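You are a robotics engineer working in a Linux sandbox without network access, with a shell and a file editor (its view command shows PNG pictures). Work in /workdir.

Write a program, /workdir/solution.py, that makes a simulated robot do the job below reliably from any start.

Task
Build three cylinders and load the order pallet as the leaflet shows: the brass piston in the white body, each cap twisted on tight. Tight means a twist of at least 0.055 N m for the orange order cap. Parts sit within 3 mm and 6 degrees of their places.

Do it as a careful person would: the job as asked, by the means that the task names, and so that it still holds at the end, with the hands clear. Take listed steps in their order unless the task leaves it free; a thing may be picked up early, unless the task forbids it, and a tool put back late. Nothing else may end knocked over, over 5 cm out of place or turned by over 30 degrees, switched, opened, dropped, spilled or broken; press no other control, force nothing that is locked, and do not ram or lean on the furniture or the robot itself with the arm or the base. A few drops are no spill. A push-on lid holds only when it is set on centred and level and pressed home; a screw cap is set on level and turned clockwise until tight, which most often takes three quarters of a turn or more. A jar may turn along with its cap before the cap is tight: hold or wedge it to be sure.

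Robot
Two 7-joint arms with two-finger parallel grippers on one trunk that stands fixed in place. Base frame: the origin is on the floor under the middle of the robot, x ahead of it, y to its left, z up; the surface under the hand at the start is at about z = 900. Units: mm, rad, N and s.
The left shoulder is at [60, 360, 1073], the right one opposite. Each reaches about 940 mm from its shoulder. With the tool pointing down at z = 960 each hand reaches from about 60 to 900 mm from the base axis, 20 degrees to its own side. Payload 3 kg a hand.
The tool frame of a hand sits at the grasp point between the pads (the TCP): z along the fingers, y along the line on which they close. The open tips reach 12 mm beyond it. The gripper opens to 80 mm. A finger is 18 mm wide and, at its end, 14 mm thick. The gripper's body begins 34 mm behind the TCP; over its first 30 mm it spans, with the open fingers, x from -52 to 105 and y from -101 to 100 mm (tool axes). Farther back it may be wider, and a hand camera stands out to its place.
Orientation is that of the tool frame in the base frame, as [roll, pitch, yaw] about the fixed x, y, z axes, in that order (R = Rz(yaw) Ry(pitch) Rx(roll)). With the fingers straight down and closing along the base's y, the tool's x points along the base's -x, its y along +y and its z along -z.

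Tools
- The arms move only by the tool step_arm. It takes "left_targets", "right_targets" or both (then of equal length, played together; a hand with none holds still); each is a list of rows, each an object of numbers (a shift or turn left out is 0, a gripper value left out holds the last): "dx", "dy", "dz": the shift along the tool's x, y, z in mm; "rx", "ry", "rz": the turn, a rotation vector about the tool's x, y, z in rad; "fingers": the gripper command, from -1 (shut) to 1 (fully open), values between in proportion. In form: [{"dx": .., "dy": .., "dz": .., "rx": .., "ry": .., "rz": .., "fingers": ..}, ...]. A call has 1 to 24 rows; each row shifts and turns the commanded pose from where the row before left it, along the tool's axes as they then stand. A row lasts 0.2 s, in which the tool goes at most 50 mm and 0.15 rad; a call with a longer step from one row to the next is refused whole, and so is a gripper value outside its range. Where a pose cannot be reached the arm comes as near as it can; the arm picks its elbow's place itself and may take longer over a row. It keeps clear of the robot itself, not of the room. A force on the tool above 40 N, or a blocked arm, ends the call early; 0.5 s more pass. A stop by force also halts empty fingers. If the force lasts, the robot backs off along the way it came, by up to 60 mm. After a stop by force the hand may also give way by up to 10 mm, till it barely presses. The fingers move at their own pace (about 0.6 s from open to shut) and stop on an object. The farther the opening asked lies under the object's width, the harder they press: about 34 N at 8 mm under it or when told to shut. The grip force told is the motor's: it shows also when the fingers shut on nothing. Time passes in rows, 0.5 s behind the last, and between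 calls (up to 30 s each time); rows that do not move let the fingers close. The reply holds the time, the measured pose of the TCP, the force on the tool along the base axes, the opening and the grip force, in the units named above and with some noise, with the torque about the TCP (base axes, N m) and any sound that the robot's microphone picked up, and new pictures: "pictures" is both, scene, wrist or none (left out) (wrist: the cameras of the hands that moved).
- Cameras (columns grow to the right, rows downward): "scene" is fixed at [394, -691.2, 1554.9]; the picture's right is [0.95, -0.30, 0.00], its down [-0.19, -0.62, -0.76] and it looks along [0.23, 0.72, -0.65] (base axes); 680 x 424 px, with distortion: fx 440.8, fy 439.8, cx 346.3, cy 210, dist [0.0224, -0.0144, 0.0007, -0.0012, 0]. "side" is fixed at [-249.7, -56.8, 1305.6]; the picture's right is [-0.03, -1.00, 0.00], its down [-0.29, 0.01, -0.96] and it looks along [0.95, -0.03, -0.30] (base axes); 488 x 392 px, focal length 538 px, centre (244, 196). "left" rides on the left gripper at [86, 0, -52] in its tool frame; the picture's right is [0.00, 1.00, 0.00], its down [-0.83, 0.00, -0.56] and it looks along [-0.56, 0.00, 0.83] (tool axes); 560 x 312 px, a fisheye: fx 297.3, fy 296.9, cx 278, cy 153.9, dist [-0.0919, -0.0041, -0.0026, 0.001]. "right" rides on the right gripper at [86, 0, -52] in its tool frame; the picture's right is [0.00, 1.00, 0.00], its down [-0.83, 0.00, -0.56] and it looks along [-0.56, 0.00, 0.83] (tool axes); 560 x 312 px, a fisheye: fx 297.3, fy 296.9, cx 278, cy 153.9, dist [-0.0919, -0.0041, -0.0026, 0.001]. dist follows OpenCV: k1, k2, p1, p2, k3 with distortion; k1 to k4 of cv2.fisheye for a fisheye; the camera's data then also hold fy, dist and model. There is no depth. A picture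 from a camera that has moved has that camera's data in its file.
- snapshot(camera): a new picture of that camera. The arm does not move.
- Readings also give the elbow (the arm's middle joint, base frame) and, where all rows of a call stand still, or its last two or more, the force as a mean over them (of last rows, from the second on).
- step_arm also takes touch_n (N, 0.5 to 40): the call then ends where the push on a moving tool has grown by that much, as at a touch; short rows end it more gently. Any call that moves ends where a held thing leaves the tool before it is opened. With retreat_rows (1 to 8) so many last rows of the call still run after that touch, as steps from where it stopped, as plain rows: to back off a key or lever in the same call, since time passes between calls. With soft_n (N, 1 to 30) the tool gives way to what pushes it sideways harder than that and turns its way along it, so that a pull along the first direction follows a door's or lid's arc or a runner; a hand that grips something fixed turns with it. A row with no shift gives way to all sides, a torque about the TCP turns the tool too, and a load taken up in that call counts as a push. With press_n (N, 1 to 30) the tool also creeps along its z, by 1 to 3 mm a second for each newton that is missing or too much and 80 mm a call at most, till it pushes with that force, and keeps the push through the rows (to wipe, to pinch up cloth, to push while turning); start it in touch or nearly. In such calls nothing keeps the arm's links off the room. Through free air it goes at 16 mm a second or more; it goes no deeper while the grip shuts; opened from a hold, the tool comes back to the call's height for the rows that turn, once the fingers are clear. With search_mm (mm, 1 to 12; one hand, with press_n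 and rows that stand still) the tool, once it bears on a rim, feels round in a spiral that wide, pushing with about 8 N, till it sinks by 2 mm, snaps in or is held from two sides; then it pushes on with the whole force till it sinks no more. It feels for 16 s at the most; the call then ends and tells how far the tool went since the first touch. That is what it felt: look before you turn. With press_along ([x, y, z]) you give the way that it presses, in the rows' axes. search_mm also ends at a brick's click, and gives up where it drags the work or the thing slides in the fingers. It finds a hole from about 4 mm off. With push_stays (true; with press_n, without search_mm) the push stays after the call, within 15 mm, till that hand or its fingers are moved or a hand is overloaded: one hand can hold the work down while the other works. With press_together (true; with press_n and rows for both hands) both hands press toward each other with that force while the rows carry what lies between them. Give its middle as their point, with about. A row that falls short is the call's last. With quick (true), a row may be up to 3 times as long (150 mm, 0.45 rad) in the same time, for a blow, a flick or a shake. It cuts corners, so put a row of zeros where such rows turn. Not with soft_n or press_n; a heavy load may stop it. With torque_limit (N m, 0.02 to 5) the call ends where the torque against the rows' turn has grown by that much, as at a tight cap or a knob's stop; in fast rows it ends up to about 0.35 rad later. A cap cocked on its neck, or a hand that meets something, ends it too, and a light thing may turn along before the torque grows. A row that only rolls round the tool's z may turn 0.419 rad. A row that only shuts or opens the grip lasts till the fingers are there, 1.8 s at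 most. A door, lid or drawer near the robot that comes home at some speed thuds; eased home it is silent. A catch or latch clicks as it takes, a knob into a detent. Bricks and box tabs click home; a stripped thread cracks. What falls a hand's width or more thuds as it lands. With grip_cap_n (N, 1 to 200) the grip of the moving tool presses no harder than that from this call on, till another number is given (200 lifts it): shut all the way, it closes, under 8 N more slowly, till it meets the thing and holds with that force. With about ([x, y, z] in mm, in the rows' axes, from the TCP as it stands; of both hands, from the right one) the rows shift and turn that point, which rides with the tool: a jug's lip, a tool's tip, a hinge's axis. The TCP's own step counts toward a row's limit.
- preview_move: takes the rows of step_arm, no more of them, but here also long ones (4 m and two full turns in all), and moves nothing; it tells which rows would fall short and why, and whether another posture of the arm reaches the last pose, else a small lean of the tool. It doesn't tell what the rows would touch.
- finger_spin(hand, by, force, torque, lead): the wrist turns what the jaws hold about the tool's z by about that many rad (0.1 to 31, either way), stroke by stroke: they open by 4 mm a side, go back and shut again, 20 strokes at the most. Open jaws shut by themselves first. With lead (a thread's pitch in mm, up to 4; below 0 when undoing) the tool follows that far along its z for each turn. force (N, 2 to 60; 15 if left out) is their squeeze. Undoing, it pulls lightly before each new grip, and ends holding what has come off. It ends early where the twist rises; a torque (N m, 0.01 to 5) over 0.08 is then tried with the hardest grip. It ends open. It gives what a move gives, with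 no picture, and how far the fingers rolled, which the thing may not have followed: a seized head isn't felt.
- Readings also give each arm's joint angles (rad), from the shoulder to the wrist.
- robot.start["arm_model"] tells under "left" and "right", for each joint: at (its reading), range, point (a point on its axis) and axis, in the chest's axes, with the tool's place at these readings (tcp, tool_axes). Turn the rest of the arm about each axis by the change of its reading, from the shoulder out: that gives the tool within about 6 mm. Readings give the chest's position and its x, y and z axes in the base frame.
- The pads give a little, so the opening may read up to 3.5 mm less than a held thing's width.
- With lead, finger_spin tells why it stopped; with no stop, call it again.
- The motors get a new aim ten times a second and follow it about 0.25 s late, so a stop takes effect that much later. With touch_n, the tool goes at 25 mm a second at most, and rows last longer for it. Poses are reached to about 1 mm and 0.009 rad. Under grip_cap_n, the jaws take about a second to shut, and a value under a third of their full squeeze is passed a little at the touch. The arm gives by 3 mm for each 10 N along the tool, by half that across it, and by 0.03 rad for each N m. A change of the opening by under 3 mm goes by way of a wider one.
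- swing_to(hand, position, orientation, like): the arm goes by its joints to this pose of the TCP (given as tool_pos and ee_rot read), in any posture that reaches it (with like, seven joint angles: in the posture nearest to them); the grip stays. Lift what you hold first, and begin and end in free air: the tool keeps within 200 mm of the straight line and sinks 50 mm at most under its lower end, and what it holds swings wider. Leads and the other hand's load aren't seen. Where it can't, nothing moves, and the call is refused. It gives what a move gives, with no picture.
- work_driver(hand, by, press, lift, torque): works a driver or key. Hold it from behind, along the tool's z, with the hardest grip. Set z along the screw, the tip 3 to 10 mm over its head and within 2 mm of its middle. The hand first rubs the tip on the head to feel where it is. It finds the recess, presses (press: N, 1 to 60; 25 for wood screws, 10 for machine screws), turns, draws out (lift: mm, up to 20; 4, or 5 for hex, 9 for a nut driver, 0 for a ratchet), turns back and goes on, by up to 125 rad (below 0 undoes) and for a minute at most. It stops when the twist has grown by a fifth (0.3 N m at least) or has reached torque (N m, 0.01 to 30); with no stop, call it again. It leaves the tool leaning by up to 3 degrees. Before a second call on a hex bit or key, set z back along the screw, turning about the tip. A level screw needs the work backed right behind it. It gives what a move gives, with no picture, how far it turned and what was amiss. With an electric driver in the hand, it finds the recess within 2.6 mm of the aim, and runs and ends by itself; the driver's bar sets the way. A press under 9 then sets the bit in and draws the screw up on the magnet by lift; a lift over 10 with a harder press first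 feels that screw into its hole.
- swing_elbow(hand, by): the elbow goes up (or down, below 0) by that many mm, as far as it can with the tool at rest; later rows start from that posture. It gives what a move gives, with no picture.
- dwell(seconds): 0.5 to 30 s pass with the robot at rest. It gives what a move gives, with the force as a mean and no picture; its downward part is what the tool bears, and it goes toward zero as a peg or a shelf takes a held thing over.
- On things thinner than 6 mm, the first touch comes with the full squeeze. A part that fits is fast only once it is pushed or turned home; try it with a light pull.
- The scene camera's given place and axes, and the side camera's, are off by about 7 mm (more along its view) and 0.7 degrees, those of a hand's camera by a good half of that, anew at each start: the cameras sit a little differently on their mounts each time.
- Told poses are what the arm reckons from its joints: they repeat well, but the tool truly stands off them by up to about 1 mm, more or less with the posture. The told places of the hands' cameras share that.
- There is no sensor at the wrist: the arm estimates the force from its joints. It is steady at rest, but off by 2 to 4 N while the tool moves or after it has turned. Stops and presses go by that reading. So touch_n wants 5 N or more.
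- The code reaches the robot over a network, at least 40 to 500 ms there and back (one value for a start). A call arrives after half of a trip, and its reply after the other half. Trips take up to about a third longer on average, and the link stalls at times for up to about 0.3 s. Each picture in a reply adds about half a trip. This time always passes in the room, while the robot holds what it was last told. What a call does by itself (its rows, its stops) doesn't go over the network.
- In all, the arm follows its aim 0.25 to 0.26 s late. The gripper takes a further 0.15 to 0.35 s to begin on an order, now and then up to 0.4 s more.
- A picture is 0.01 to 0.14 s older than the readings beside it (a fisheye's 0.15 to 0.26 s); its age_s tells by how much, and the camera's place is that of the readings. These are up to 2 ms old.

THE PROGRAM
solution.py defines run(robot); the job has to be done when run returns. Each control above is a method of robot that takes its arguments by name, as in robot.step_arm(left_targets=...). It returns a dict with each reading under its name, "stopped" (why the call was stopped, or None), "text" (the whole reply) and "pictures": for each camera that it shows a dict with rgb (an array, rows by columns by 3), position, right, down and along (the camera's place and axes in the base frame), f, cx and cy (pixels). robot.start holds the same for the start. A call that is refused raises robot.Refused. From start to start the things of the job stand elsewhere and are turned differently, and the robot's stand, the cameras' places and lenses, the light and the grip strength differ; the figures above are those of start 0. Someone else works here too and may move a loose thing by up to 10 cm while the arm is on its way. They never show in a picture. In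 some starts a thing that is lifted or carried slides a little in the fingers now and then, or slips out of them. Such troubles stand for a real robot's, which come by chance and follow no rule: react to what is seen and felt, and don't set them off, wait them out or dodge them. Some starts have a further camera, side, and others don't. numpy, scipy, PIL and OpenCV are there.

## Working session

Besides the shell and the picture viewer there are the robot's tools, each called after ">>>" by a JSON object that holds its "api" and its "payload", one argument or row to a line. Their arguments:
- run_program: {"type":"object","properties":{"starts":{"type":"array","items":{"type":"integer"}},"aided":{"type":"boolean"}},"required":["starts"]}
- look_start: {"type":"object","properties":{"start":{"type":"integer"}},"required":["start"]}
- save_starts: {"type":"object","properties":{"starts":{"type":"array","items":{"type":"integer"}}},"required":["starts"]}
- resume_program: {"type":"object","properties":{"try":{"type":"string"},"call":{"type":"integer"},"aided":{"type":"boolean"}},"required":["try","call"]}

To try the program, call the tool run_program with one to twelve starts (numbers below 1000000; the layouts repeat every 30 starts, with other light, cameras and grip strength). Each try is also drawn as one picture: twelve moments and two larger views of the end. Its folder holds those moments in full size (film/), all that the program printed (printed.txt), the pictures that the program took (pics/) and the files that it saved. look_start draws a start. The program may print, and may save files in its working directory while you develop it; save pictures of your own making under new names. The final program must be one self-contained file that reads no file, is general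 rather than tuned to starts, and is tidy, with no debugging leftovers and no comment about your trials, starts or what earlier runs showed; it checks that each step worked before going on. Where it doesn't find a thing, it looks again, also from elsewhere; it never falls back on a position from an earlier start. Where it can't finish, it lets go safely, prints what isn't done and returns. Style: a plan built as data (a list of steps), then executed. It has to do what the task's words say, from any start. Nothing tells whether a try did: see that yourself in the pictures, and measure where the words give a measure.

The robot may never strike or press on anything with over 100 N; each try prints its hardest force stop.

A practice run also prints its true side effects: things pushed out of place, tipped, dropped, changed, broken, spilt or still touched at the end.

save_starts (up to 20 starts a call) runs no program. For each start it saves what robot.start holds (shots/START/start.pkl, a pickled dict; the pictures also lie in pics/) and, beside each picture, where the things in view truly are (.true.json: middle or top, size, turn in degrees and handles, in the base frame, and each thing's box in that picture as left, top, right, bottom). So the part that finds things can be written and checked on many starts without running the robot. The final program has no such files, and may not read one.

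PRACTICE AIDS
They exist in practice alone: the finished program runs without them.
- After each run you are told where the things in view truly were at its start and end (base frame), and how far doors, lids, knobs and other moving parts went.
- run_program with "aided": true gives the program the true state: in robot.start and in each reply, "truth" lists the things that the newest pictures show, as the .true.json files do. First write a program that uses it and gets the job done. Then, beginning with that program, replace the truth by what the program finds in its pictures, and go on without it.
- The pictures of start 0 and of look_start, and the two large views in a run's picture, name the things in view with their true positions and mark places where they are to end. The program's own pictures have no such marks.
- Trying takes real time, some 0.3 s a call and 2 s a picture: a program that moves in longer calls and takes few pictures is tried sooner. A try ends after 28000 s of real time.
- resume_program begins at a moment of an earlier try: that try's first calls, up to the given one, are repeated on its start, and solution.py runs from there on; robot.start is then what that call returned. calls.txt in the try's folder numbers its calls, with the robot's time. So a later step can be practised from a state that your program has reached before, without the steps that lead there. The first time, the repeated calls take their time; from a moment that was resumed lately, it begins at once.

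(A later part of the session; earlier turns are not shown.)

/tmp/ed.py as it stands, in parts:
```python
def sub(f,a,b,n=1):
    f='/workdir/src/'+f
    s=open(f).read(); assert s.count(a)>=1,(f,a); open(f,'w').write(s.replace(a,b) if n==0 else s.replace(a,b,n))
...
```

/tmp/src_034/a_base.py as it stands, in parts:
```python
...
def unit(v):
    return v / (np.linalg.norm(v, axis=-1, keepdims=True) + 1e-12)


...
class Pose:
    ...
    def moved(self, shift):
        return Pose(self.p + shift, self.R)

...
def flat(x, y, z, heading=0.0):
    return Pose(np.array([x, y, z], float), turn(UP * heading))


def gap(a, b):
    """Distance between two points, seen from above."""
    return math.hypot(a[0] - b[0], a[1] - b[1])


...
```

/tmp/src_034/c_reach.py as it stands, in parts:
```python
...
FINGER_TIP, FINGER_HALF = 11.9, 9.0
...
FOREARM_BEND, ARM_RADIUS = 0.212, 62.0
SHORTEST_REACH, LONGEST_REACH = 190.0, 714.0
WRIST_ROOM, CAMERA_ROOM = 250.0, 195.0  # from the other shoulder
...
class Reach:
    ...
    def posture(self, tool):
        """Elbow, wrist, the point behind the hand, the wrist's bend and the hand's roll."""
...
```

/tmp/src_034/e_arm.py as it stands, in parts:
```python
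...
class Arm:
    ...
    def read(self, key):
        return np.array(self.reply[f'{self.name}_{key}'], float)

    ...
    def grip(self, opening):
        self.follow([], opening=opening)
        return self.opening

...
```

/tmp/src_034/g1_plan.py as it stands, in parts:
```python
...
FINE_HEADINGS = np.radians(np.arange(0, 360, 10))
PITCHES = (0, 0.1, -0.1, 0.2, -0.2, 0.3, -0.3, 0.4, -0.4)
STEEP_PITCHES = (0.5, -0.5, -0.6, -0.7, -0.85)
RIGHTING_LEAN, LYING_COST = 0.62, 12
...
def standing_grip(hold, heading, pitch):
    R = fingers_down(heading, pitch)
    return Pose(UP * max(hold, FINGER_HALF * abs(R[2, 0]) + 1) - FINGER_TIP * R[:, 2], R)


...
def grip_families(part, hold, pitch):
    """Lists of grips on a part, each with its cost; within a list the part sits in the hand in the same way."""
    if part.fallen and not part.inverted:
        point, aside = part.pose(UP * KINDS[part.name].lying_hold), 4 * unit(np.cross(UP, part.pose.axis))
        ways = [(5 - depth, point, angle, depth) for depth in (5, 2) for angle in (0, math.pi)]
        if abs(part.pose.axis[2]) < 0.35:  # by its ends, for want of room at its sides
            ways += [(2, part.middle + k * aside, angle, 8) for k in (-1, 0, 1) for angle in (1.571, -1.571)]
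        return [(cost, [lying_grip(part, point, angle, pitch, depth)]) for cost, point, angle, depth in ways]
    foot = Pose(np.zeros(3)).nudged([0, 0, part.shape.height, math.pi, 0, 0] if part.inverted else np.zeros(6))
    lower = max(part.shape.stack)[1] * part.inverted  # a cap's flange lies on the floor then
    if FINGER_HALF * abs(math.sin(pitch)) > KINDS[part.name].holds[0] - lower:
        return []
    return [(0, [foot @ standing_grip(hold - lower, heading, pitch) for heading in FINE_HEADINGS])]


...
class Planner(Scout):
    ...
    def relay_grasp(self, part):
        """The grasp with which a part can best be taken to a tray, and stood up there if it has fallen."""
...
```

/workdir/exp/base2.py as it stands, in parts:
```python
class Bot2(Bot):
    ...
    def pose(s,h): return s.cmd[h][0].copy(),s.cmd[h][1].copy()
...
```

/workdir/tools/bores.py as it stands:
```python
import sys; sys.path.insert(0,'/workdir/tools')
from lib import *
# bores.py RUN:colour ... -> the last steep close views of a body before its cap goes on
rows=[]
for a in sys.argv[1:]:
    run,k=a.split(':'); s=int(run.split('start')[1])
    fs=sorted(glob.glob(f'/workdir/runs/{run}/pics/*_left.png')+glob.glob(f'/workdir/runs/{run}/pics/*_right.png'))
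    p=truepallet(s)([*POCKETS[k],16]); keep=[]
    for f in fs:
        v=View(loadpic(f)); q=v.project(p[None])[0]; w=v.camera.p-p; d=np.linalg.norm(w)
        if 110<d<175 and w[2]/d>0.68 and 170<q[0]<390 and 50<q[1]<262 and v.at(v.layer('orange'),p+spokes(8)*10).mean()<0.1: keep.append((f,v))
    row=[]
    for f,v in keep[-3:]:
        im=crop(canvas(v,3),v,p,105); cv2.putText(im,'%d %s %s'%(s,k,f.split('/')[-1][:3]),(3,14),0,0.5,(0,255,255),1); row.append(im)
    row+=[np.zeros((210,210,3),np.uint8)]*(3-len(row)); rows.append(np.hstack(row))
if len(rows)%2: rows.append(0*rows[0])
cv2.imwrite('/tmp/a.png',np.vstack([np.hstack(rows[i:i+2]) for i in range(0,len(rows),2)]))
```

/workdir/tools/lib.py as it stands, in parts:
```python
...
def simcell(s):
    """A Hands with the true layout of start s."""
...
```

```bash
cd /workdir; cat > /tmp/t8.py <<'E'
import sys; sys.path.insert(0,'/workdir/tools')
from lib import *
c=simcell(25); a=c.arms[0]
c.loose=[p for p in c.loose if p.name!='data carrier' or True]
b=[p for p in c.loose if p.name=='blue body'][0]
for t in (0,0.7,0.8,0.85,0.9,0.95,1,1.03):
    b.pose=flat(887+74*t,146-41*t,900); t0=time.time(); g=c.relay_grasp(b); s=''
    if g.grip:
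        tool=b.pose@g.grip; e,w,bh,bend,roll=a.reach.posture(tool)
        s='pitch %.2f h %.0f len %.1f bend %.2f roll %.2f short %.1f'%(math.asin(-tool.R[2,0]),math.degrees(tool.heading),math.dist(w,a.reach.shoulder),bend,roll,gap(tool([0,0,FINGER_TIP]),b.middle))
    print(t,'%.0f'%math.dist(b.middle,a.reach.shoulder),'%.1f'%g.cost,s,'%.1fs'%(time.time()-t0))
E
python3 /tmp/t8.py
cat > /tmp/e.py <<'E'
exec(open('/workdir/tools/ed.py').read())
sub('g1_plan.py','STEEP_PITCHES = (0.5, -0.5, -0.6, -0.7, -0.85)','STEEP_PITCHES = (0.5, -0.5, -0.6, -0.7, -0.78, -0.85)\nSHORT_GRIP = 3.0  # how far the finger tips may end before the axis of a part at the limit of reach')
sub('g1_plan.py','''    return [(0, [foot @ standing_grip(hold - lower, heading, pitch) for heading in FINE_HEADINGS])]
''','''    grips = [standing_grip(hold - lower, heading, pitch) for heading in FINE_HEADINGS]
    ways = [(0, 0), (3, SHORT_GRIP)] if pitch < -0.75 and part.shape.radius > 15 else [(0, 0)]
    return [(cost, [foot @ grip.moved(-short * unit(grip.axis * [1, 1, 0])) for grip in grips]) for cost, short in ways]
''')
sub('c_reach.py','190.0, 714.0','190.0, 717.0')
E
python3 /tmp/e.py; grep -n "^def unit" -A4 src/a_base.py; python3 /tmp/t8.py
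```

```text
0 869 0.8 pitch -0.60 h -160 len 679.7 bend 0.64 roll -2.11 short 0.0 2.3s
0.7 926 2.1 pitch -0.70 h 180 len 709.4 bend 0.50 roll -2.60 short 0.0 0.7s
0.8 934 2.4 pitch -0.70 h 170 len 713.9 bend 0.49 roll -2.94 short 0.0 0.7s
0.85 938 5.1 pitch -0.85 h 180 len 710.5 bend 0.36 roll -2.46 short 0.0 0.8s
0.9 942 inf  0.3s
0.95 946 inf  0.4s
1 950 inf  0.3s
1.03 953 inf  0.4s
25:def unit(v):
26-    return v / (np.linalg.norm(v, axis=-1, keepdims=True) + 1e-12)
27-
28-
29-def wrap(angle):
0 869 0.7 pitch 0.50 h 20 len 690.0 bend 0.75 roll 0.91 short 0.0 1.9s
0.7 926 1.8 pitch -0.70 h -170 len 715.9 bend 0.65 roll -2.36 short 0.0 0.7s
0.8 934 2.2 pitch -0.70 h 170 len 713.9 bend 0.49 roll -2.94 short 0.0 0.7s
0.85 938 2.4 pitch -0.78 h 180 len 714.8 bend 0.46 roll -2.55 short 0.0 0.9s
0.9 942 2.6 pitch -0.78 h 170 len 715.3 bend 0.40 roll -2.91 short 0.0 0.8s
0.95 946 3.7 pitch -0.85 h 160 len 714.8 bend 0.30 roll -3.35 short 0.0 1.3s
1 950 6.7 pitch -0.85 h 160 len 715.9 bend 0.31 roll -3.34 short 3.0 0.9s
1.03 953 inf  0.4s
```

```bash
cd /workdir && cmp solution.py runs/036_start235/solution.py && echo same; diff -r src /tmp/src_034; cat tools/build.sh; ls runs | tail -5
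```

```text
same
diff -r src/c_reach.py /tmp/src_034/c_reach.py
9c9
< SHORTEST_REACH, LONGEST_REACH = 190.0, 717.0
---
> SHORTEST_REACH, LONGEST_REACH = 190.0, 714.0
diff -r src/g1_plan.py /tmp/src_034/g1_plan.py
7,8c7
< STEEP_PITCHES = (0.5, -0.5, -0.6, -0.7, -0.78, -0.85)
< SHORT_GRIP = 3.0  # how far the finger tips may end before the axis of a part at the limit of reach
---
> STEEP_PITCHES = (0.5, -0.5, -0.6, -0.7, -0.85)
72,74c71
<     grips = [standing_grip(hold - lower, heading, pitch) for heading in FINE_HEADINGS]
<     ways = [(0, 0), (3, SHORT_GRIP)] if pitch < -0.75 and part.shape.radius > 15 else [(0, 0)]
<     return [(cost, [foot @ grip.moved(-short * unit(grip.axis * [1, 1, 0])) for grip in grips]) for cost, short in ways]
---
>     return [(0, [foot @ standing_grip(hold - lower, heading, pitch) for heading in FINE_HEADINGS])]
#!/bin/bash
# build.sh [experiments..]  -> solution.py
cd /workdir; if [ -z "$1" ]; then cat src/[a-y]*.py > solution.py; else cat src/[a-z]*.py > solution.py; for e in "$@"; do cat exp/$e.py >> solution.py; done; fi; python3 -c "import solution" && wc -l solution.py
036_start231
036_start232
036_start233
036_start234
036_start235
```

```bash
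cd /workdir && python3 tools/bores.py 036_start230:white 036_start234:blue
```

```text
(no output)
```

View /tmp/a.png

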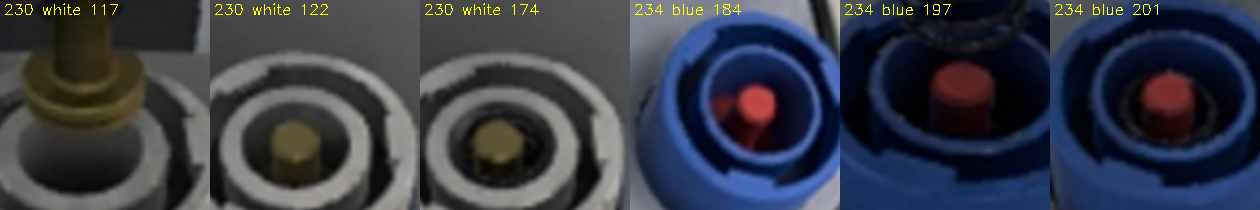

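```bash
cd /workdir && cat tools/bores.py; cat src/g1_plan.py
```

```text
import sys; sys.path.insert(0,'/workdir/tools')
from lib import *
# bores.py RUN:colour ... -> the last steep close views of a body before its cap goes on
rows=[]
for a in sys.argv[1:]:
    run,k=a.split(':'); s=int(run.split('start')[1])
    fs=sorted(glob.glob(f'/workdir/runs/{run}/pics/*_left.png')+glob.glob(f'/workdir/runs/{run}/pics/*_right.png'))
    p=truepallet(s)([*POCKETS[k],16]); keep=[]
    for f in fs:
        v=View(loadpic(f)); q=v.project(p[None])[0]; w=v.camera.p-p; d=np.linalg.norm(w)
        if 110<d<175 and w[2]/d>0.68 and 170<q[0]<390 and 50<q[1]<262 and v.at(v.layer('orange'),p+spokes(8)*10).mean()<0.1: keep.append((f,v))
    row=[]
    for f,v in keep[-3:]:
        im=crop(canvas(v,3),v,p,105); cv2.putText(im,'%d %s %s'%(s,k,f.split('/')[-1][:3]),(3,14),0,0.5,(0,255,255),1); row.append(im)
    row+=[np.zeros((210,210,3),np.uint8)]*(3-len(row)); rows.append(np.hstack(row))
if len(rows)%2: rows.append(0*rows[0])
cv2.imwrite('/tmp/a.png',np.vstack([np.hstack(rows[i:i+2]) for i in range(0,len(rows),2)]))


# ---------------------------------------------------------------- choosing grasps

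FINE_HEADINGS = np.radians(np.arange(0, 360, 10))
PITCHES = (0, 0.1, -0.1, 0.2, -0.2, 0.3, -0.3, 0.4, -0.4)
STEEP_PITCHES = (0.5, -0.5, -0.6, -0.7, -0.78, -0.85)
SHORT_GRIP = 3.0  # how far the finger tips may end before the axis of a part at the limit of reach
RIGHTING_LEAN, LYING_COST = 0.62, 12
AWKWARD, RELAY_COST = 7, 3  # a part whose grasp costs more than the first may go by way of a tray, for the second
CAP_WIDTH, TWIST_HOLD = KINDS['cap'].width, 5.3
MEETING_HEIGHT, MEETING_ROOM = 200.0, 60.0  # where the hands meet, and how far each goes straight to get there
SLIDE, SLIDING_FRONT = 30.0, -80.0  # how far a part is slid, and how near to the table's front edge at most
PULL = 0.3  # a cap is turned in pulls of this angle


@dataclass
class Grasp:
    cost: float
    arm: Arm = None
    part: Thing = None
    grip: Pose = None  # the tool in the part's frame
    opening: float = 0.0


NO_GRASP = Grasp(math.inf)


def cheapest(grasps):
    return min(grasps, key=lambda grasp: grasp.cost)


def finger_drop(R):
    """How far the lowest corner of the finger tips lies under the TCP."""
    return -FINGER_TIP * R[2, 2] + FINGER_HALF * abs(R[2, 0])


def standing_grip(hold, heading, pitch):
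    R = fingers_down(heading, pitch)
    return Pose(UP * max(hold, FINGER_HALF * abs(R[2, 0]) + 1) - FINGER_TIP * R[:, 2], R)


def styles(name, pitches):
    """The ways to grip a standing part, as cost, height of the finger tips and pitch, the best first.

    Fingers that are swung forward bring the camera down, where it measures worse.
    """
    return sorted((5.5 * abs(pitch) + pitch + 1.2 * rank, hold, pitch)
                  for rank, hold in enumerate(KINDS[name].holds) for pitch in pitches)


def lying_grip(part, point, angle, pitch, depth):
    """A grip on a lying part, with the camera at this angle to its axis and the tips up to depth beyond point."""
    floor, axis = part.cloud[:, 2].min(), part.pose.axis
    R = fingers_down(math.atan2(axis[1], axis[0]) + angle, pitch)
    beyond = np.clip((point[2] - floor - 0.8 - FINGER_HALF * abs(R[2, 0])) / -R[2, 2], 0, depth)
    return part.pose.inverse() @ Pose(point - (FINGER_TIP - beyond) * R[:, 2], R)


def grip_families(part, hold, pitch):
    """Lists of grips on a part, each with its cost; within a list the part sits in the hand in the same way."""
    if part.fallen and not part.inverted:
        point, aside = part.pose(UP * KINDS[part.name].lying_hold), 4 * unit(np.cross(UP, part.pose.axis))
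        ways = [(5 - depth, point, angle, depth) for depth in (5, 2) for angle in (0, math.pi)]
        if abs(part.pose.axis[2]) < 0.35:  # by its ends, for want of room at its sides
            ways += [(2, part.middle + k * aside, angle, 8) for k in (-1, 0, 1) for angle in (1.571, -1.571)]
        return [(cost, [lying_grip(part, point, angle, pitch, depth)]) for cost, point, angle, depth in ways]
    foot = Pose(np.zeros(3)).nudged([0, 0, part.shape.height, math.pi, 0, 0] if part.inverted else np.zeros(6))
    lower = max(part.shape.stack)[1] * part.inverted  # a cap's flange lies on the floor then
    if FINGER_HALF * abs(math.sin(pitch)) > KINDS[part.name].holds[0] - lower:
        return []
    grips = [standing_grip(hold - lower, heading, pitch) for heading in FINE_HEADINGS]
    ways = [(0, 0), (3, SHORT_GRIP)] if pitch < -0.75 and part.shape.radius > 15 else [(0, 0)]
    return [(cost, [foot @ grip.moved(-short * unit(grip.axis * [1, 1, 0])) for grip in grips]) for cost, short in ways]


def in_hand(part, grip):
    """The part with its pose in the tool frame."""
    return Thing(part.shape, grip.inverse(), part.name)


def resting_tools(held, spot, pitch):
    """Tool poses of this pitch at which a held part just touches down at spot."""
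    tools = []
    for heading in HEADINGS:
        tool = Pose(np.zeros(3), fingers_down(heading, pitch))
        part = Thing(held.shape, tool @ held.pose)
        lift = max(-part.cloud[:, 2].min(), finger_drop(tool.R) + 0.8)
        tools.append(tool.moved(spot - part.middle * [1, 1, 0] + UP * lift))
    return tools


class Planner(Scout):
    """Chooses how to take parts and where to turn the hand."""

    def rate(self, arm, tool, width, opening, cloud, limit=math.inf):
        """How awkward a pose for gripping or letting go is: 0 if easy, inf if impossible or worse than limit."""
        cost = arm.reach.strain(tool)
        if cost < limit:
            cost = max(cost, arm.reach.strain(tool.at_height(self.table + CARRY_HEIGHT)))
        if cost >= limit:
            return math.inf
        room = arm.reach.clearance(tool, opening, cloud, self.table, (opening - width) / 2)
        return cost + 0.4 * max(0, 8 - room) + 6 * max(0, 1.5 - room) if room > -1 else math.inf

    def turning(self, tool):
        return 0.05 * abs(wrap(tool.heading - self.site.heading))

    def best_grasp(self, arm, part, grips):
        best, cloud, width = NO_GRASP, self.cloud(part), width_of(in_hand(part, grips[0]))
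        openings = ((width + 14, 0), (width + 6, 0.8)) if arm in self.workers else ((width + 20, 3),)
        for grip in grips:
            tool = part.pose @ grip
            for opening, cost in openings:
                cost += self.turning(tool)
                cost += self.rate(arm, tool, width, opening, cloud, best.cost - cost)
                if cost < best.cost:
                    cost += sum(1.5 * self.hidden(part.middle, tool.raised(height), part) for height in (30, 75))
                if cost < best.cost:
                    best = Grasp(cost, arm, part, grip, opening)
        return best

    def best_setting(self, arm, held, tools, cloud, liking=None):
        """The cost of the easiest of these poses for letting a held part go, and that pose."""
        best, width = (math.inf, None), width_of(held)
        for tool in tools:
            cost = (liking or self.turning)(tool)
            cost += self.rate(arm, tool, width, width + 9, cloud, best[0] - cost)
            if cost < best[0]:
                best = cost, tool
        return best

    def mouth(self, pocket):
        """The middle of the opening that the next part goes into."""
        stack = self.stacks[pocket]
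        return stack[0].pose(UP * stack[0].shape.height) if stack else self.pallet.pose([*POCKETS[pocket], 0])

    def seated(self, name, pocket):
        return Thing(KINDS[name].shape, Pose(self.mouth(pocket) - UP * KINDS[name].sink), name)

    def pocket_setting(self, arm, held, pocket):
        goal = self.mouth(pocket) - UP * KINDS[held.name].entered
        tools = [flat(*goal, heading) @ held.pose.inverse() for heading in HEADINGS]
        return self.best_setting(arm, held, tools, self.cloud(*self.stacks[pocket]))

    def direct_grasp(self, part, pocket):
        """The grasp with which one arm can best take a part straight to its place."""
        best = NO_GRASP
        for cost, hold, pitch in () if part.fallen else styles(part.name, PITCHES):
            for arm in self.workers:
                extra = cost + 0.3 * (arm is not self.active)
                if extra < best.cost:
                    extra += self.pocket_setting(arm, in_hand(part, standing_grip(hold, 0, pitch)), pocket)[0]
                if extra < best.cost:
                    grasp = self.best_grasp(arm, part, [standing_grip(hold, h, pitch) for h in FINE_HEADINGS])
                    best = cheapest([best, replace(grasp, cost=grasp.cost + extra)])
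        return best

    def free_spots(self, *without):
        """Places on the trays' floors, the roomiest first."""
        cloud = self.cloud(*without)
        cloud = cloud[cloud[:, 2] < self.table + 60]
        spots = [spot for tray in self.trays for spot in
                 tray.pose(grid(*(span(32 - half, half - 32, 22) for half in tray.shape.half), [TRAY_FLOOR]))]
        rooms = [np.linalg.norm(cloud[:, :2] - spot[:2], axis=1).min() for spot in spots]
        return [spots[i] for i in np.argsort(rooms)[::-1] if rooms[i] > 26]

    def righting_cost(self, part, cloud):
        """How awkward it is to grip a lying part so that it can be stood up."""
        kind = KINDS[part.name]
        tool = part.pose @ lying_grip(part, part.pose(UP * kind.lying_hold), math.pi, max(STEEP_PITCHES), 5)
        return min(LYING_COST, *(self.rate(arm, tool, kind.width, kind.width + 14, cloud) for arm in self.arms))

    def tray_setting(self, arm, held, spot, cloud, foresight=False):
        """How best to let a held part go at spot.

        That is so nearly upright that it comes to stand; failing that, lying, and with foresight so that it
        can be stood up from there.
        """
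        low, high, axis = min(STEEP_PITCHES), max(STEEP_PITCHES), held.pose.axis
        axis = -axis if axis[2] > (0 if held.name == 'spring' else 0.9) else axis
        upright, lying = math.atan2(-axis[0], -axis[2]), 0
        if not by_its_ends(held):
            lying = upright - math.copysign(math.pi / 2 + droop(held.shape), upright)
            for pitch in dict.fromkeys(float(np.clip(upright, low + k, high - k)) for k in (0, 0.1, 0.2)):
                if abs(pitch - upright) < RIGHTING_LEAN:
                    cost, tool = self.best_setting(arm, held, resting_tools(held, spot, pitch), cloud)
                    if tool is not None:
                        return cost + 5 * abs(pitch - upright), tool
        if not low - 0.3 < lying < high + 0.3:
            return math.inf, None

        def liking(tool):
            return LYING_COST + (foresight and self.righting_cost(replace(held, pose=tool @ held.pose), cloud))

        return self.best_setting(arm, held, resting_tools(held, spot, np.clip(lying, low, high)), cloud, liking)

    def relay_grasp(self, part):
        """The grasp with which a part can best be taken to a tray, and stood up there if it has fallen."""
        best, spots, cloud = NO_GRASP, self.free_spots(part)[:8], self.cloud(part)
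        for _, hold, pitch in styles(part.name, PITCHES + STEEP_PITCHES):
            for arm, (cost, grips) in product(self.arms, grip_families(part, hold, pitch)):
                cost += abs(pitch)
                grasp = self.best_grasp(arm, part, grips) if cost < best.cost else NO_GRASP
                if grasp.cost + cost < best.cost:
                    settings = [self.tray_setting(arm, in_hand(part, grasp.grip), spot, cloud)[0] for spot in spots]
                    grasp.cost += cost + min(settings, default=math.inf)
                    best = cheapest([best, grasp])
        return best

    def meeting(self, giver, taker, distance):
        """Level tool poses for two arms that face each other, this far apart, with their fingers crosswise."""
        def cost(arm, tool, limit):
            strain = max(arm.reach.strain(pose) for pose in (tool, tool.backed(MEETING_ROOM)))
            strain += 0.3 * abs(arm.reach.posture(tool)[3] - 1.3)
            if strain >= limit:
                return math.inf
            return strain + 0.2 * (40 - arm.reach.clearance(tool.backed(MEETING_ROOM / 2), 60, cloud, self.table))

        cloud, best = self.cloud(), (math.inf,)
        opposites = [Pose(UP * distance, fingers_down(heading)) for heading in (math.pi / 2, -math.pi / 2)]
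        points = self.site(grid([-40, 20], span(-280, 120, 50), [MEETING_HEIGHT]))
        for point, slant, roll in product(points, span(-0.9, 0.9, 0.3), np.radians([45, 135, 225, 315])):
            offer = Pose(point, fingers_down(slant - giver.reach.side * math.pi / 2, math.pi / 2) @ turn(UP * roll))
            first = cost(giver, offer, best[0])
            for take in [offer @ opposite for opposite in opposites if first < best[0]]:
                best = min(best, (first + cost(taker, take, best[0] - first), offer, take), key=lambda way: way[0])
        if best[0] == math.inf:
            raise Setback('the hands cannot meet')
        return best[1:]

    def rescue_grasp(self):
        """The grasp on a part beside the pallet that could hardly be gripped once the bodies are loaded, or None."""
        later = copy(self)
        later.stacks = {pocket: [self.seated(f'{pocket} body', pocket)] for pocket in CYLINDERS}
        for part in self.loose:
            if 'body' not in part.name and gap(part.middle, self.pallet.pose.p) < 170:
                cost = later.direct_grasp(part, 'white').cost
                if cost > AWKWARD and (grasp := self.relay_grasp(part)).cost + RELAY_COST < cost:
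                    return grasp
        return None

    def ease(self, part):
        """The cost of the easiest of a few grasps on a part, whatever is to be done with it."""
        return min((self.best_grasp(arm, part, grips).cost for pitch in (0, 0.3, -0.3) for arm in self.workers
                    for _, grips in grip_families(part, KINDS[part.name].holds[0], pitch)), default=math.inf)

    def sliding_touch(self, part, way):
        """The cost, the arm and the tool pose with which shut fingers can best draw a flat part this way."""
        cloud, best = self.cloud(part), (math.inf,)
        low, goal = cloud[cloud[:, 2] < part.cloud[:, 2].max()], part.middle + way
        room = np.linalg.norm((low[:, None] - np.linspace(part.middle, goal, 5)[1:])[..., :2], axis=2).min()
        if room < part.shape.radius - 1 or self.site.local(goal)[0] < SLIDING_FRONT:
            return best
        top = np.array([*part.middle[:2], part.cloud[:, 2].max()])
        for arm, heading, pitch in product(self.workers, HEADINGS, PITCHES[:5]):
            R = fingers_down(heading, pitch)
            tool = Pose(top - FINGER_TIP * R[:, 2] + UP * FINGER_HALF * abs(R[2, 0]), R)
            cost = 5 * abs(pitch) + self.turning(tool)
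            for pose in (tool, tool.moved(way)):
                cost += self.rate(arm, pose, 0, 0, cloud, best[0] - cost)
            best = min(best, (cost, arm, tool), key=lambda touch: touch[0])
        return best

    def best_slide(self, wanted):
        """How to slide a flat part, the wanted one or a neighbour, so that the wanted one can be gripped, or None."""
        best = math.inf, None
        for part, way in product(self.loose, SLIDE * spokes(12)):
            if part.shape.radius > 15 and abs(part.pose.axis[2]) > 0.9 and gap(part.middle, wanted.middle) < 70:
                cost, *touch = self.sliding_touch(part, way)
                if cost < best[0]:
                    later, slid = copy(self), replace(part, pose=part.pose.moved(way))
                    later.loose = [slid if other is part else other for other in self.loose]
                    cost += later.ease(slid if part is wanted else wanted)
                    best = min(best, (cost, (part, way, *touch)), key=lambda slide: slide[0])
        return best[1]

    def best_stroke(self, pocket):
        """The arm, the first tool pose and the number of pulls for the best clockwise turn of a cap."""
        cloud, seat = self.cloud(*self.stacks[pocket]), Pose(self.stacks[pocket][-1].pose.p)
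        best, step = (math.inf,), FINE_HEADINGS[1]
        for pitch in PITCHES[:5]:
            for arm in self.workers:
                extra = 8 * abs(pitch) + 0.3 * (arm is not self.active)
                if extra >= best[0]:
                    continue
                tools = [seat @ standing_grip(TWIST_HOLD, -heading, pitch) for heading in FINE_HEADINGS]
                costs = 2 * [self.rate(arm, tool, CAP_WIDTH, 52, cloud) for tool in tools]
                for first, tool in enumerate(tools):
                    for count in (8, 11, 14):
                        cost = extra + max(costs[first:first + count + 1]) + (14 - count) / 6 + self.turning(tool)
                        if cost < best[0]:
                            best = cost, arm, tool, int(count * step / PULL)
        if best[0] == math.inf:
            raise Setback('the cap is out of reach')
        return best[1:]
```

```bash
cd /workdir && cp -r /tmp/src_034 /workdir/src_034_backup && awk 'length>120' src/[a-y]*.py; tools/build.sh full; cat exp/full.py; cat tools/log.sh; cat tools/ev.py
```

```text
2317 solution.py
def _truth(robot):
    T=robot.last.get('truth') or []; return (T['things'] if isinstance(T,dict) else T)
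def _near(robot,p,r=25):
    return ' | '.join('%s %s y%d t%d z%s'%(t['name'].split()[0],[int(v) for v in t['centre'][:2]],t['yaw'],t['tilt'],[int(v) for v in t['foot_top_z']]) for t in _truth(robot) if t['size'][0]<45 and gap(t['centre'],p)<r)
def trace(cls,name,after=None,before=None):
    f=getattr(cls,name)
    def g(s,*a,**k):
        R=s.robot
        if before: print('#%d t%.0f %s>'%(len(R.log),R.last['clock'],name),before(s,*a,**k))
        try: r=f(s,*a,**k)
        except Setback as e:
            print('#%d   %s raised %s'%(len(R.log),name,str(e)[:80])); raise
        if after: print('#%d   %s:'%(len(R.log),name),after(s,r,*a,**k))
        return r
    setattr(cls,name,g)
STATE=[]
def _snap(s,tag,v,**k):
    P=lambda t:(t.name,t.pose.p,t.pose.R)
    STATE.append(dict(tag=tag,v=v,pallet=P(s.pallet),stacks={a:[P(t) for t in b] for a,b in s.stacks.items()},loose=[P(t) for t in s.loose],held=s.held and P(s.held),easel=P(s.easel),fixtures=[(t.shape is PARTS_TRAY,t.shape is BODY_TRAY,t.pose.p,t.pose.R) for t in s.fixtures],table=s.table,**k)); return ''
def _tl(s,t): return 'h%d p%.2f'%(math.degrees(wrap(t.heading-s.site.heading)),-t.R[2,0])
def _held(s): return 'held %s ax %s'%(s.held.pose.p,s.held.pose.axis[:2]*57.3) if s.held else 'gave up'
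def _pl(s,L): return [(p.name,round(float(p.score),2),*map(int,s.site.local(p.middle)[:2]))+(('L%d'%math.degrees(p.pose.lean),) if p.fallen else ()) for p in L]
trace(Cell,'set_up',lambda s,r:[(a.name,a.mount[:3],np.degrees(a.mount[3:]),a.shift) for a in s.workers]+[s.pallet.pose.p])
trace(Scout,'survey',lambda s,r,n:str(_pl(s,s.loose))+' missing %s'%dict(s.missing(n))+_snap(s,'survey',len(VIEWS)))
trace(Scout,'seek',lambda s,r,*a:str(r)+str(_pl(s,s.loose[-1:]))+_snap(s,'seek',len(VIEWS)))
trace(Scout,'verify',lambda s,r,p:'%s %s'%(r,_pl(s,[p])))
trace(Hands,'pick',lambda s,r,g:'w%.1f '%g.arm.opening+_held(s),lambda s,g:'%s %s at %s cost %.1f %s open %.0f'%(g.arm.name,g.part.name,s.site.local(g.part.pose.p),g.cost,_tl(s,g.part.pose@g.grip),g.opening))
trace(Scout,'measure',lambda s,r,p,v,rad:'v%d %.2f %s lean %.0f  T %s'%(v[-1].index,p.score*(1 if r else -1),p.pose.p,math.degrees(p.pose.lean),_near(s.robot,p.pose.p))+_snap(s,'measure',v[-1].index,part=(p.name,p.pose.p,p.pose.R)))
trace(Hands,'gauge',lambda s,r,R:'v%d aside %.1f '%(len(VIEWS)-1,r)+_held(s)+' w%.1f'%s.active.opening+_snap(s,'gauge',len(VIEWS)-1))
trace(Hands,'measure_mouth',lambda s,r,k,v,*b:'v%d pallet %s %.2f'%(v.index,s.pallet.pose.p[:2],math.degrees(s.pallet.pose.heading))+(' body %s'%(s.pallet.pose.local(s.stacks[k][0].pose.p)[:2]-POCKETS[k]) if s.stacks[k] else '')+' '+_tl(s,v.tool)+_snap(s,'mouth',v.index,pocket=k))
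trace(Hands,'place',lambda s,r,k:'v%d T %s'%(r.index,_near(s.robot,s.mouth(k))))
trace(Hands,'evidence',lambda s,r,p,k,v:'v%d %s %s %.2f'%(v.index,p.name,k,r)+_snap(s,'evidence',v.index,pocket=k,name=p.name))
trace(Hands,'put_down',lambda s,r,*a:'%s'%_pl(s,s.loose[-1:]))
trace(Hands,'grip_cap',lambda s,r,k:'%s pulls %d w%.1f %s z %.1f'%(r[0].name,r[1],r[0].opening,_tl(s,r[0].tool),r[0].tool.p[2]))
trace(Hands,'tighten',lambda s,r,k:'%s %s T %s'%(s.is_tight(k),np.array(s.twists[k]),_near(s.robot,s.mouth(k))))
trace(Arm,'feel_down',lambda s,r,g,*a,**k:'short %.1f err %s F %s'%(r,(s.tool.R.T@(s.tool([0,0,24])-g([0,0,24])))[:2],s.read('contact_force')))
trace(Arm,'twist',lambda s,r,a,p:'%.2f z %.1f w%.1f F %s'%(r,s.tool.p[2],s.opening,s.read('contact_force')))
_rows=Arm.rows
def rows(s,r,**k):
    x=_rows(s,r,**k)
    if 'search_mm' in k: print('#%d   SEARCH'%len(s.robot.log),[l[:70] for l in s.reply['text'].split('\n') if not l.startswith(('left','right','chest','clock'))])
    if k.get('press_n')==1: print('#%d   eased z %.1f F %s'%(len(s.robot.log),s.tool.p[2],s.read('contact_force')))
    return x
Arm.rows=rows
_recover=Job.recover
def recover(s):
    import traceback
    if not isinstance(s.setback,Setback): print('BUG',''.join(traceback.format_exception(s.setback))[-900:])
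    _recover(s)
Job.recover=recover
def run(robot):
    import traceback
    robot=Logged(robot); job=Job(robot)
    try: job.carry_out()
    except Exception: print('BUG',traceback.format_exc())
    print('END t',robot.last['clock'],len(robot.log))
    c=job.cell
    dump(robot,site=c.site and (c.site.p,c.site.R),state=STATE)
trace(Hands,'hand_over',lambda s,r:'%s w%.1f '%(s.active.name,s.active.opening)+_held(s))
def restore(robot,run,call):
    """A Job with the state that a logged run had at this call (hand empty)."""
    D=pickle.load(open('/workdir/runs/%s/log.pkl'%run,'rb')); n=int(run.split('start')[1])
    S=pickle.load(open('/workdir/shots/%d/start.pkl'%(n%30),'rb'))
    for k in ('arm_model','chest position','chest axes'): robot.start.setdefault(k,S[k])
    robot.start.setdefault('pictures',{})
    robot=Logged(robot); job=Job(robot); c=job.cell
    V=[v for v in D['views'] if v['call']<=call]
    for a in c.arms:
        e=[v for v in V if v['arm']==a.name][-1]; a.mount=e['mount'].copy(); a.shift_frame(e['shift']); a.balance=e['balance']
        if a.mount.any(): c.workers.append(a)
    c.active=[a for a in c.arms if a.name==V[-1]['arm']][0]
    st=[s for s in D['state'] if s['v']<len(V) or s['v']==len(V) and s['tag'] in ('survey','seek')][-1]
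    T=lambda t:Thing(KINDS[t[0]].shape,Pose(t[1],t[2]),t[0])
    c.site=Pose(*D['site']); c.wall=Thing(WALL,c.site@flat(0,450,0)); c.table=st['table']; c.pallet=Thing(PALLET,Pose(*st['pallet'][1:])); c.easel=Thing(EASEL,Pose(*st['easel'][1:]))
    c.fixtures=[Thing(PARTS_TRAY if a else BODY_TRAY if b else KEY_SET,Pose(p,R)) for a,b,p,R in st['fixtures']]; c.trays=[t for t in c.fixtures if t.shape is not KEY_SET]
    c.loose=[T(t) for t in st['loose']]; c.stacks={k:[T(t) for t in v] for k,v in st['stacks'].items()}
    if st['tag']=='evidence': c.stacks[st['pocket']].append(c.seated(st['name'],st['pocket']))
    print('restored',st['tag'],[p.name for p in c.loose],{k:len(v) for k,v in c.stacks.items()})
    return robot,job
def finish(robot,job):
    print('END t',robot.last['clock'],len(robot.log))
    c=job.cell
    dump(robot,site=c.site and (c.site.p,c.site.R),state=STATE)
trace(Hands,'make_room',lambda s,r,w:'%s %s'%(r,_pl(s,s.loose[-1:])))
trace(Planner,'best_slide',lambda s,r,w:r and '%s %s %s'%(_pl(s,[r[0]]),r[1],_tl(s,r[3])))
#!/bin/bash
# log.sh RUN [from to]  -> printed lines with call numbers in range
grep -v '^$' /workdir/runs/$1/printed.txt | awk -v a=${2:-0} -v b=${3:-99999} '{ if (match($0,/#[0-9]+/)) n=substr($0,RSTART+1,RLENGTH-1)+0; if (n>=a && n<=b) print }' | cut -c1-${W:-170}
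import sys,glob,re
# compact event list of a run
for run in sorted(glob.glob('/workdir/runs/%s*'%sys.argv[1])):
    print('==',run.split('/')[-1]); last=None; n=0; call=''
    for l in open(run+'/printed.txt').read().split('\n'):
        m=re.match(r'\s*#(\d+)',l)
        if m: call=m.group(1)
        o=None
        if 'DROP' in l: o='DROP '+l.split('DROP')[1]
        elif l.startswith('setback'): o='  ! '+re.sub(r'stopped in row \d+ ','',l[9:])[:95] if 'on purpose' not in l else None
        elif l.startswith(('BUG','not done','done','END')): o=l[:200]
        elif 'put_down:' in l or 'hand_over:' in l: o='  '+l.split(None,1)[1][:70]
        if o:
            if o==last: n+=1; continue
            if n: print('      x%d'%(n+1))
            print(call,o); last=o; n=0
```

>>> {"api": "run_program", "payload": {
  "starts": [235],
  "aided": true
}}

```text
start 235: the program ran to its end; ended at 811 s after 341 calls; force stops 0; side effects: none; picture: runs/037_start235/film.png
truly, at the start (base frame, mm): green order body middle [721.0, 147.0, 912.0], turned 148.0 degrees; red order piston middle [729.0, -120.0, 910.0], turned -48.0 degrees; black order spring middle [608.0, 22.0, 907.0], turned -5.0 degrees; white order body middle [782.0, 59.0, 915.0], turned 4.0 degrees; brass order piston middle [562.0, -234.0, 914.0], turned 100.0 degrees; black order spring middle [606.0, -213.0, 911.0], turned 42.0 degrees; blue order body middle [887.0, 146.0, 912.0], turned -147.0 degrees; red order piston middle [700.0, -162.0, 910.0], turned -54.0 degrees; black order spring middle [659.0, -323.0, 907.0], turned -64.0 degrees; data carrier middle [955.0, 189.0, 909.0], turned 116.0 degrees; orange order cap middle [542.0, -113.0, 908.0], turned 65.0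 degrees; orange order cap middle [586.0, -309.0, 904.0], turned 108.0 degrees; orange order cap middle [467.0, -209.0, 908.0], turned 143.0 degrees; order parts tray middle [550.0, -183.0, 904.0], turned -135.0 degrees; order pallet middle [689.0, -30.0, 920.0], turned 135.0 degrees; order leaflet middle [877.0, -180.0, 1033.0], turned -135.0 degrees
truly, at the end (base frame, mm): green order body middle [754.0, -16.0, 947.0], turned -54.0 degrees; red order piston middle [753.0, -17.0, 948.0], turned -103.0 degrees; black order spring middle [625.0, -50.0, 949.0], turned -101.0 degrees; white order body middle [672.0, -98.0, 946.0], turned 26.0 degrees; brass order piston middle [671.0, -98.0, 948.0], turned 31.0 degrees; black order spring middle [671.0, -98.0, 949.0], turned -18.0 degrees; blue order body middle [625.0, -51.0, 947.0], turned -8.0 degrees; red order piston middle [625.0, -50.0, 948.0], turned -122.0 degrees; data carrier middle [706.0, 31.0, 944.0], turned 127.0 degrees; orange order cap middle [672.0, -98.0, 957.0], turned -72.0 degrees; orange order cap middle [625.0, -51.0, 960.0], turned 2.0 degrees; orange order cap middle [754.0, -16.0, 960.0], turned 39.0 degrees; order parts tray middle [550.0, -183.0, 904.0], turned -135.0 degrees
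```

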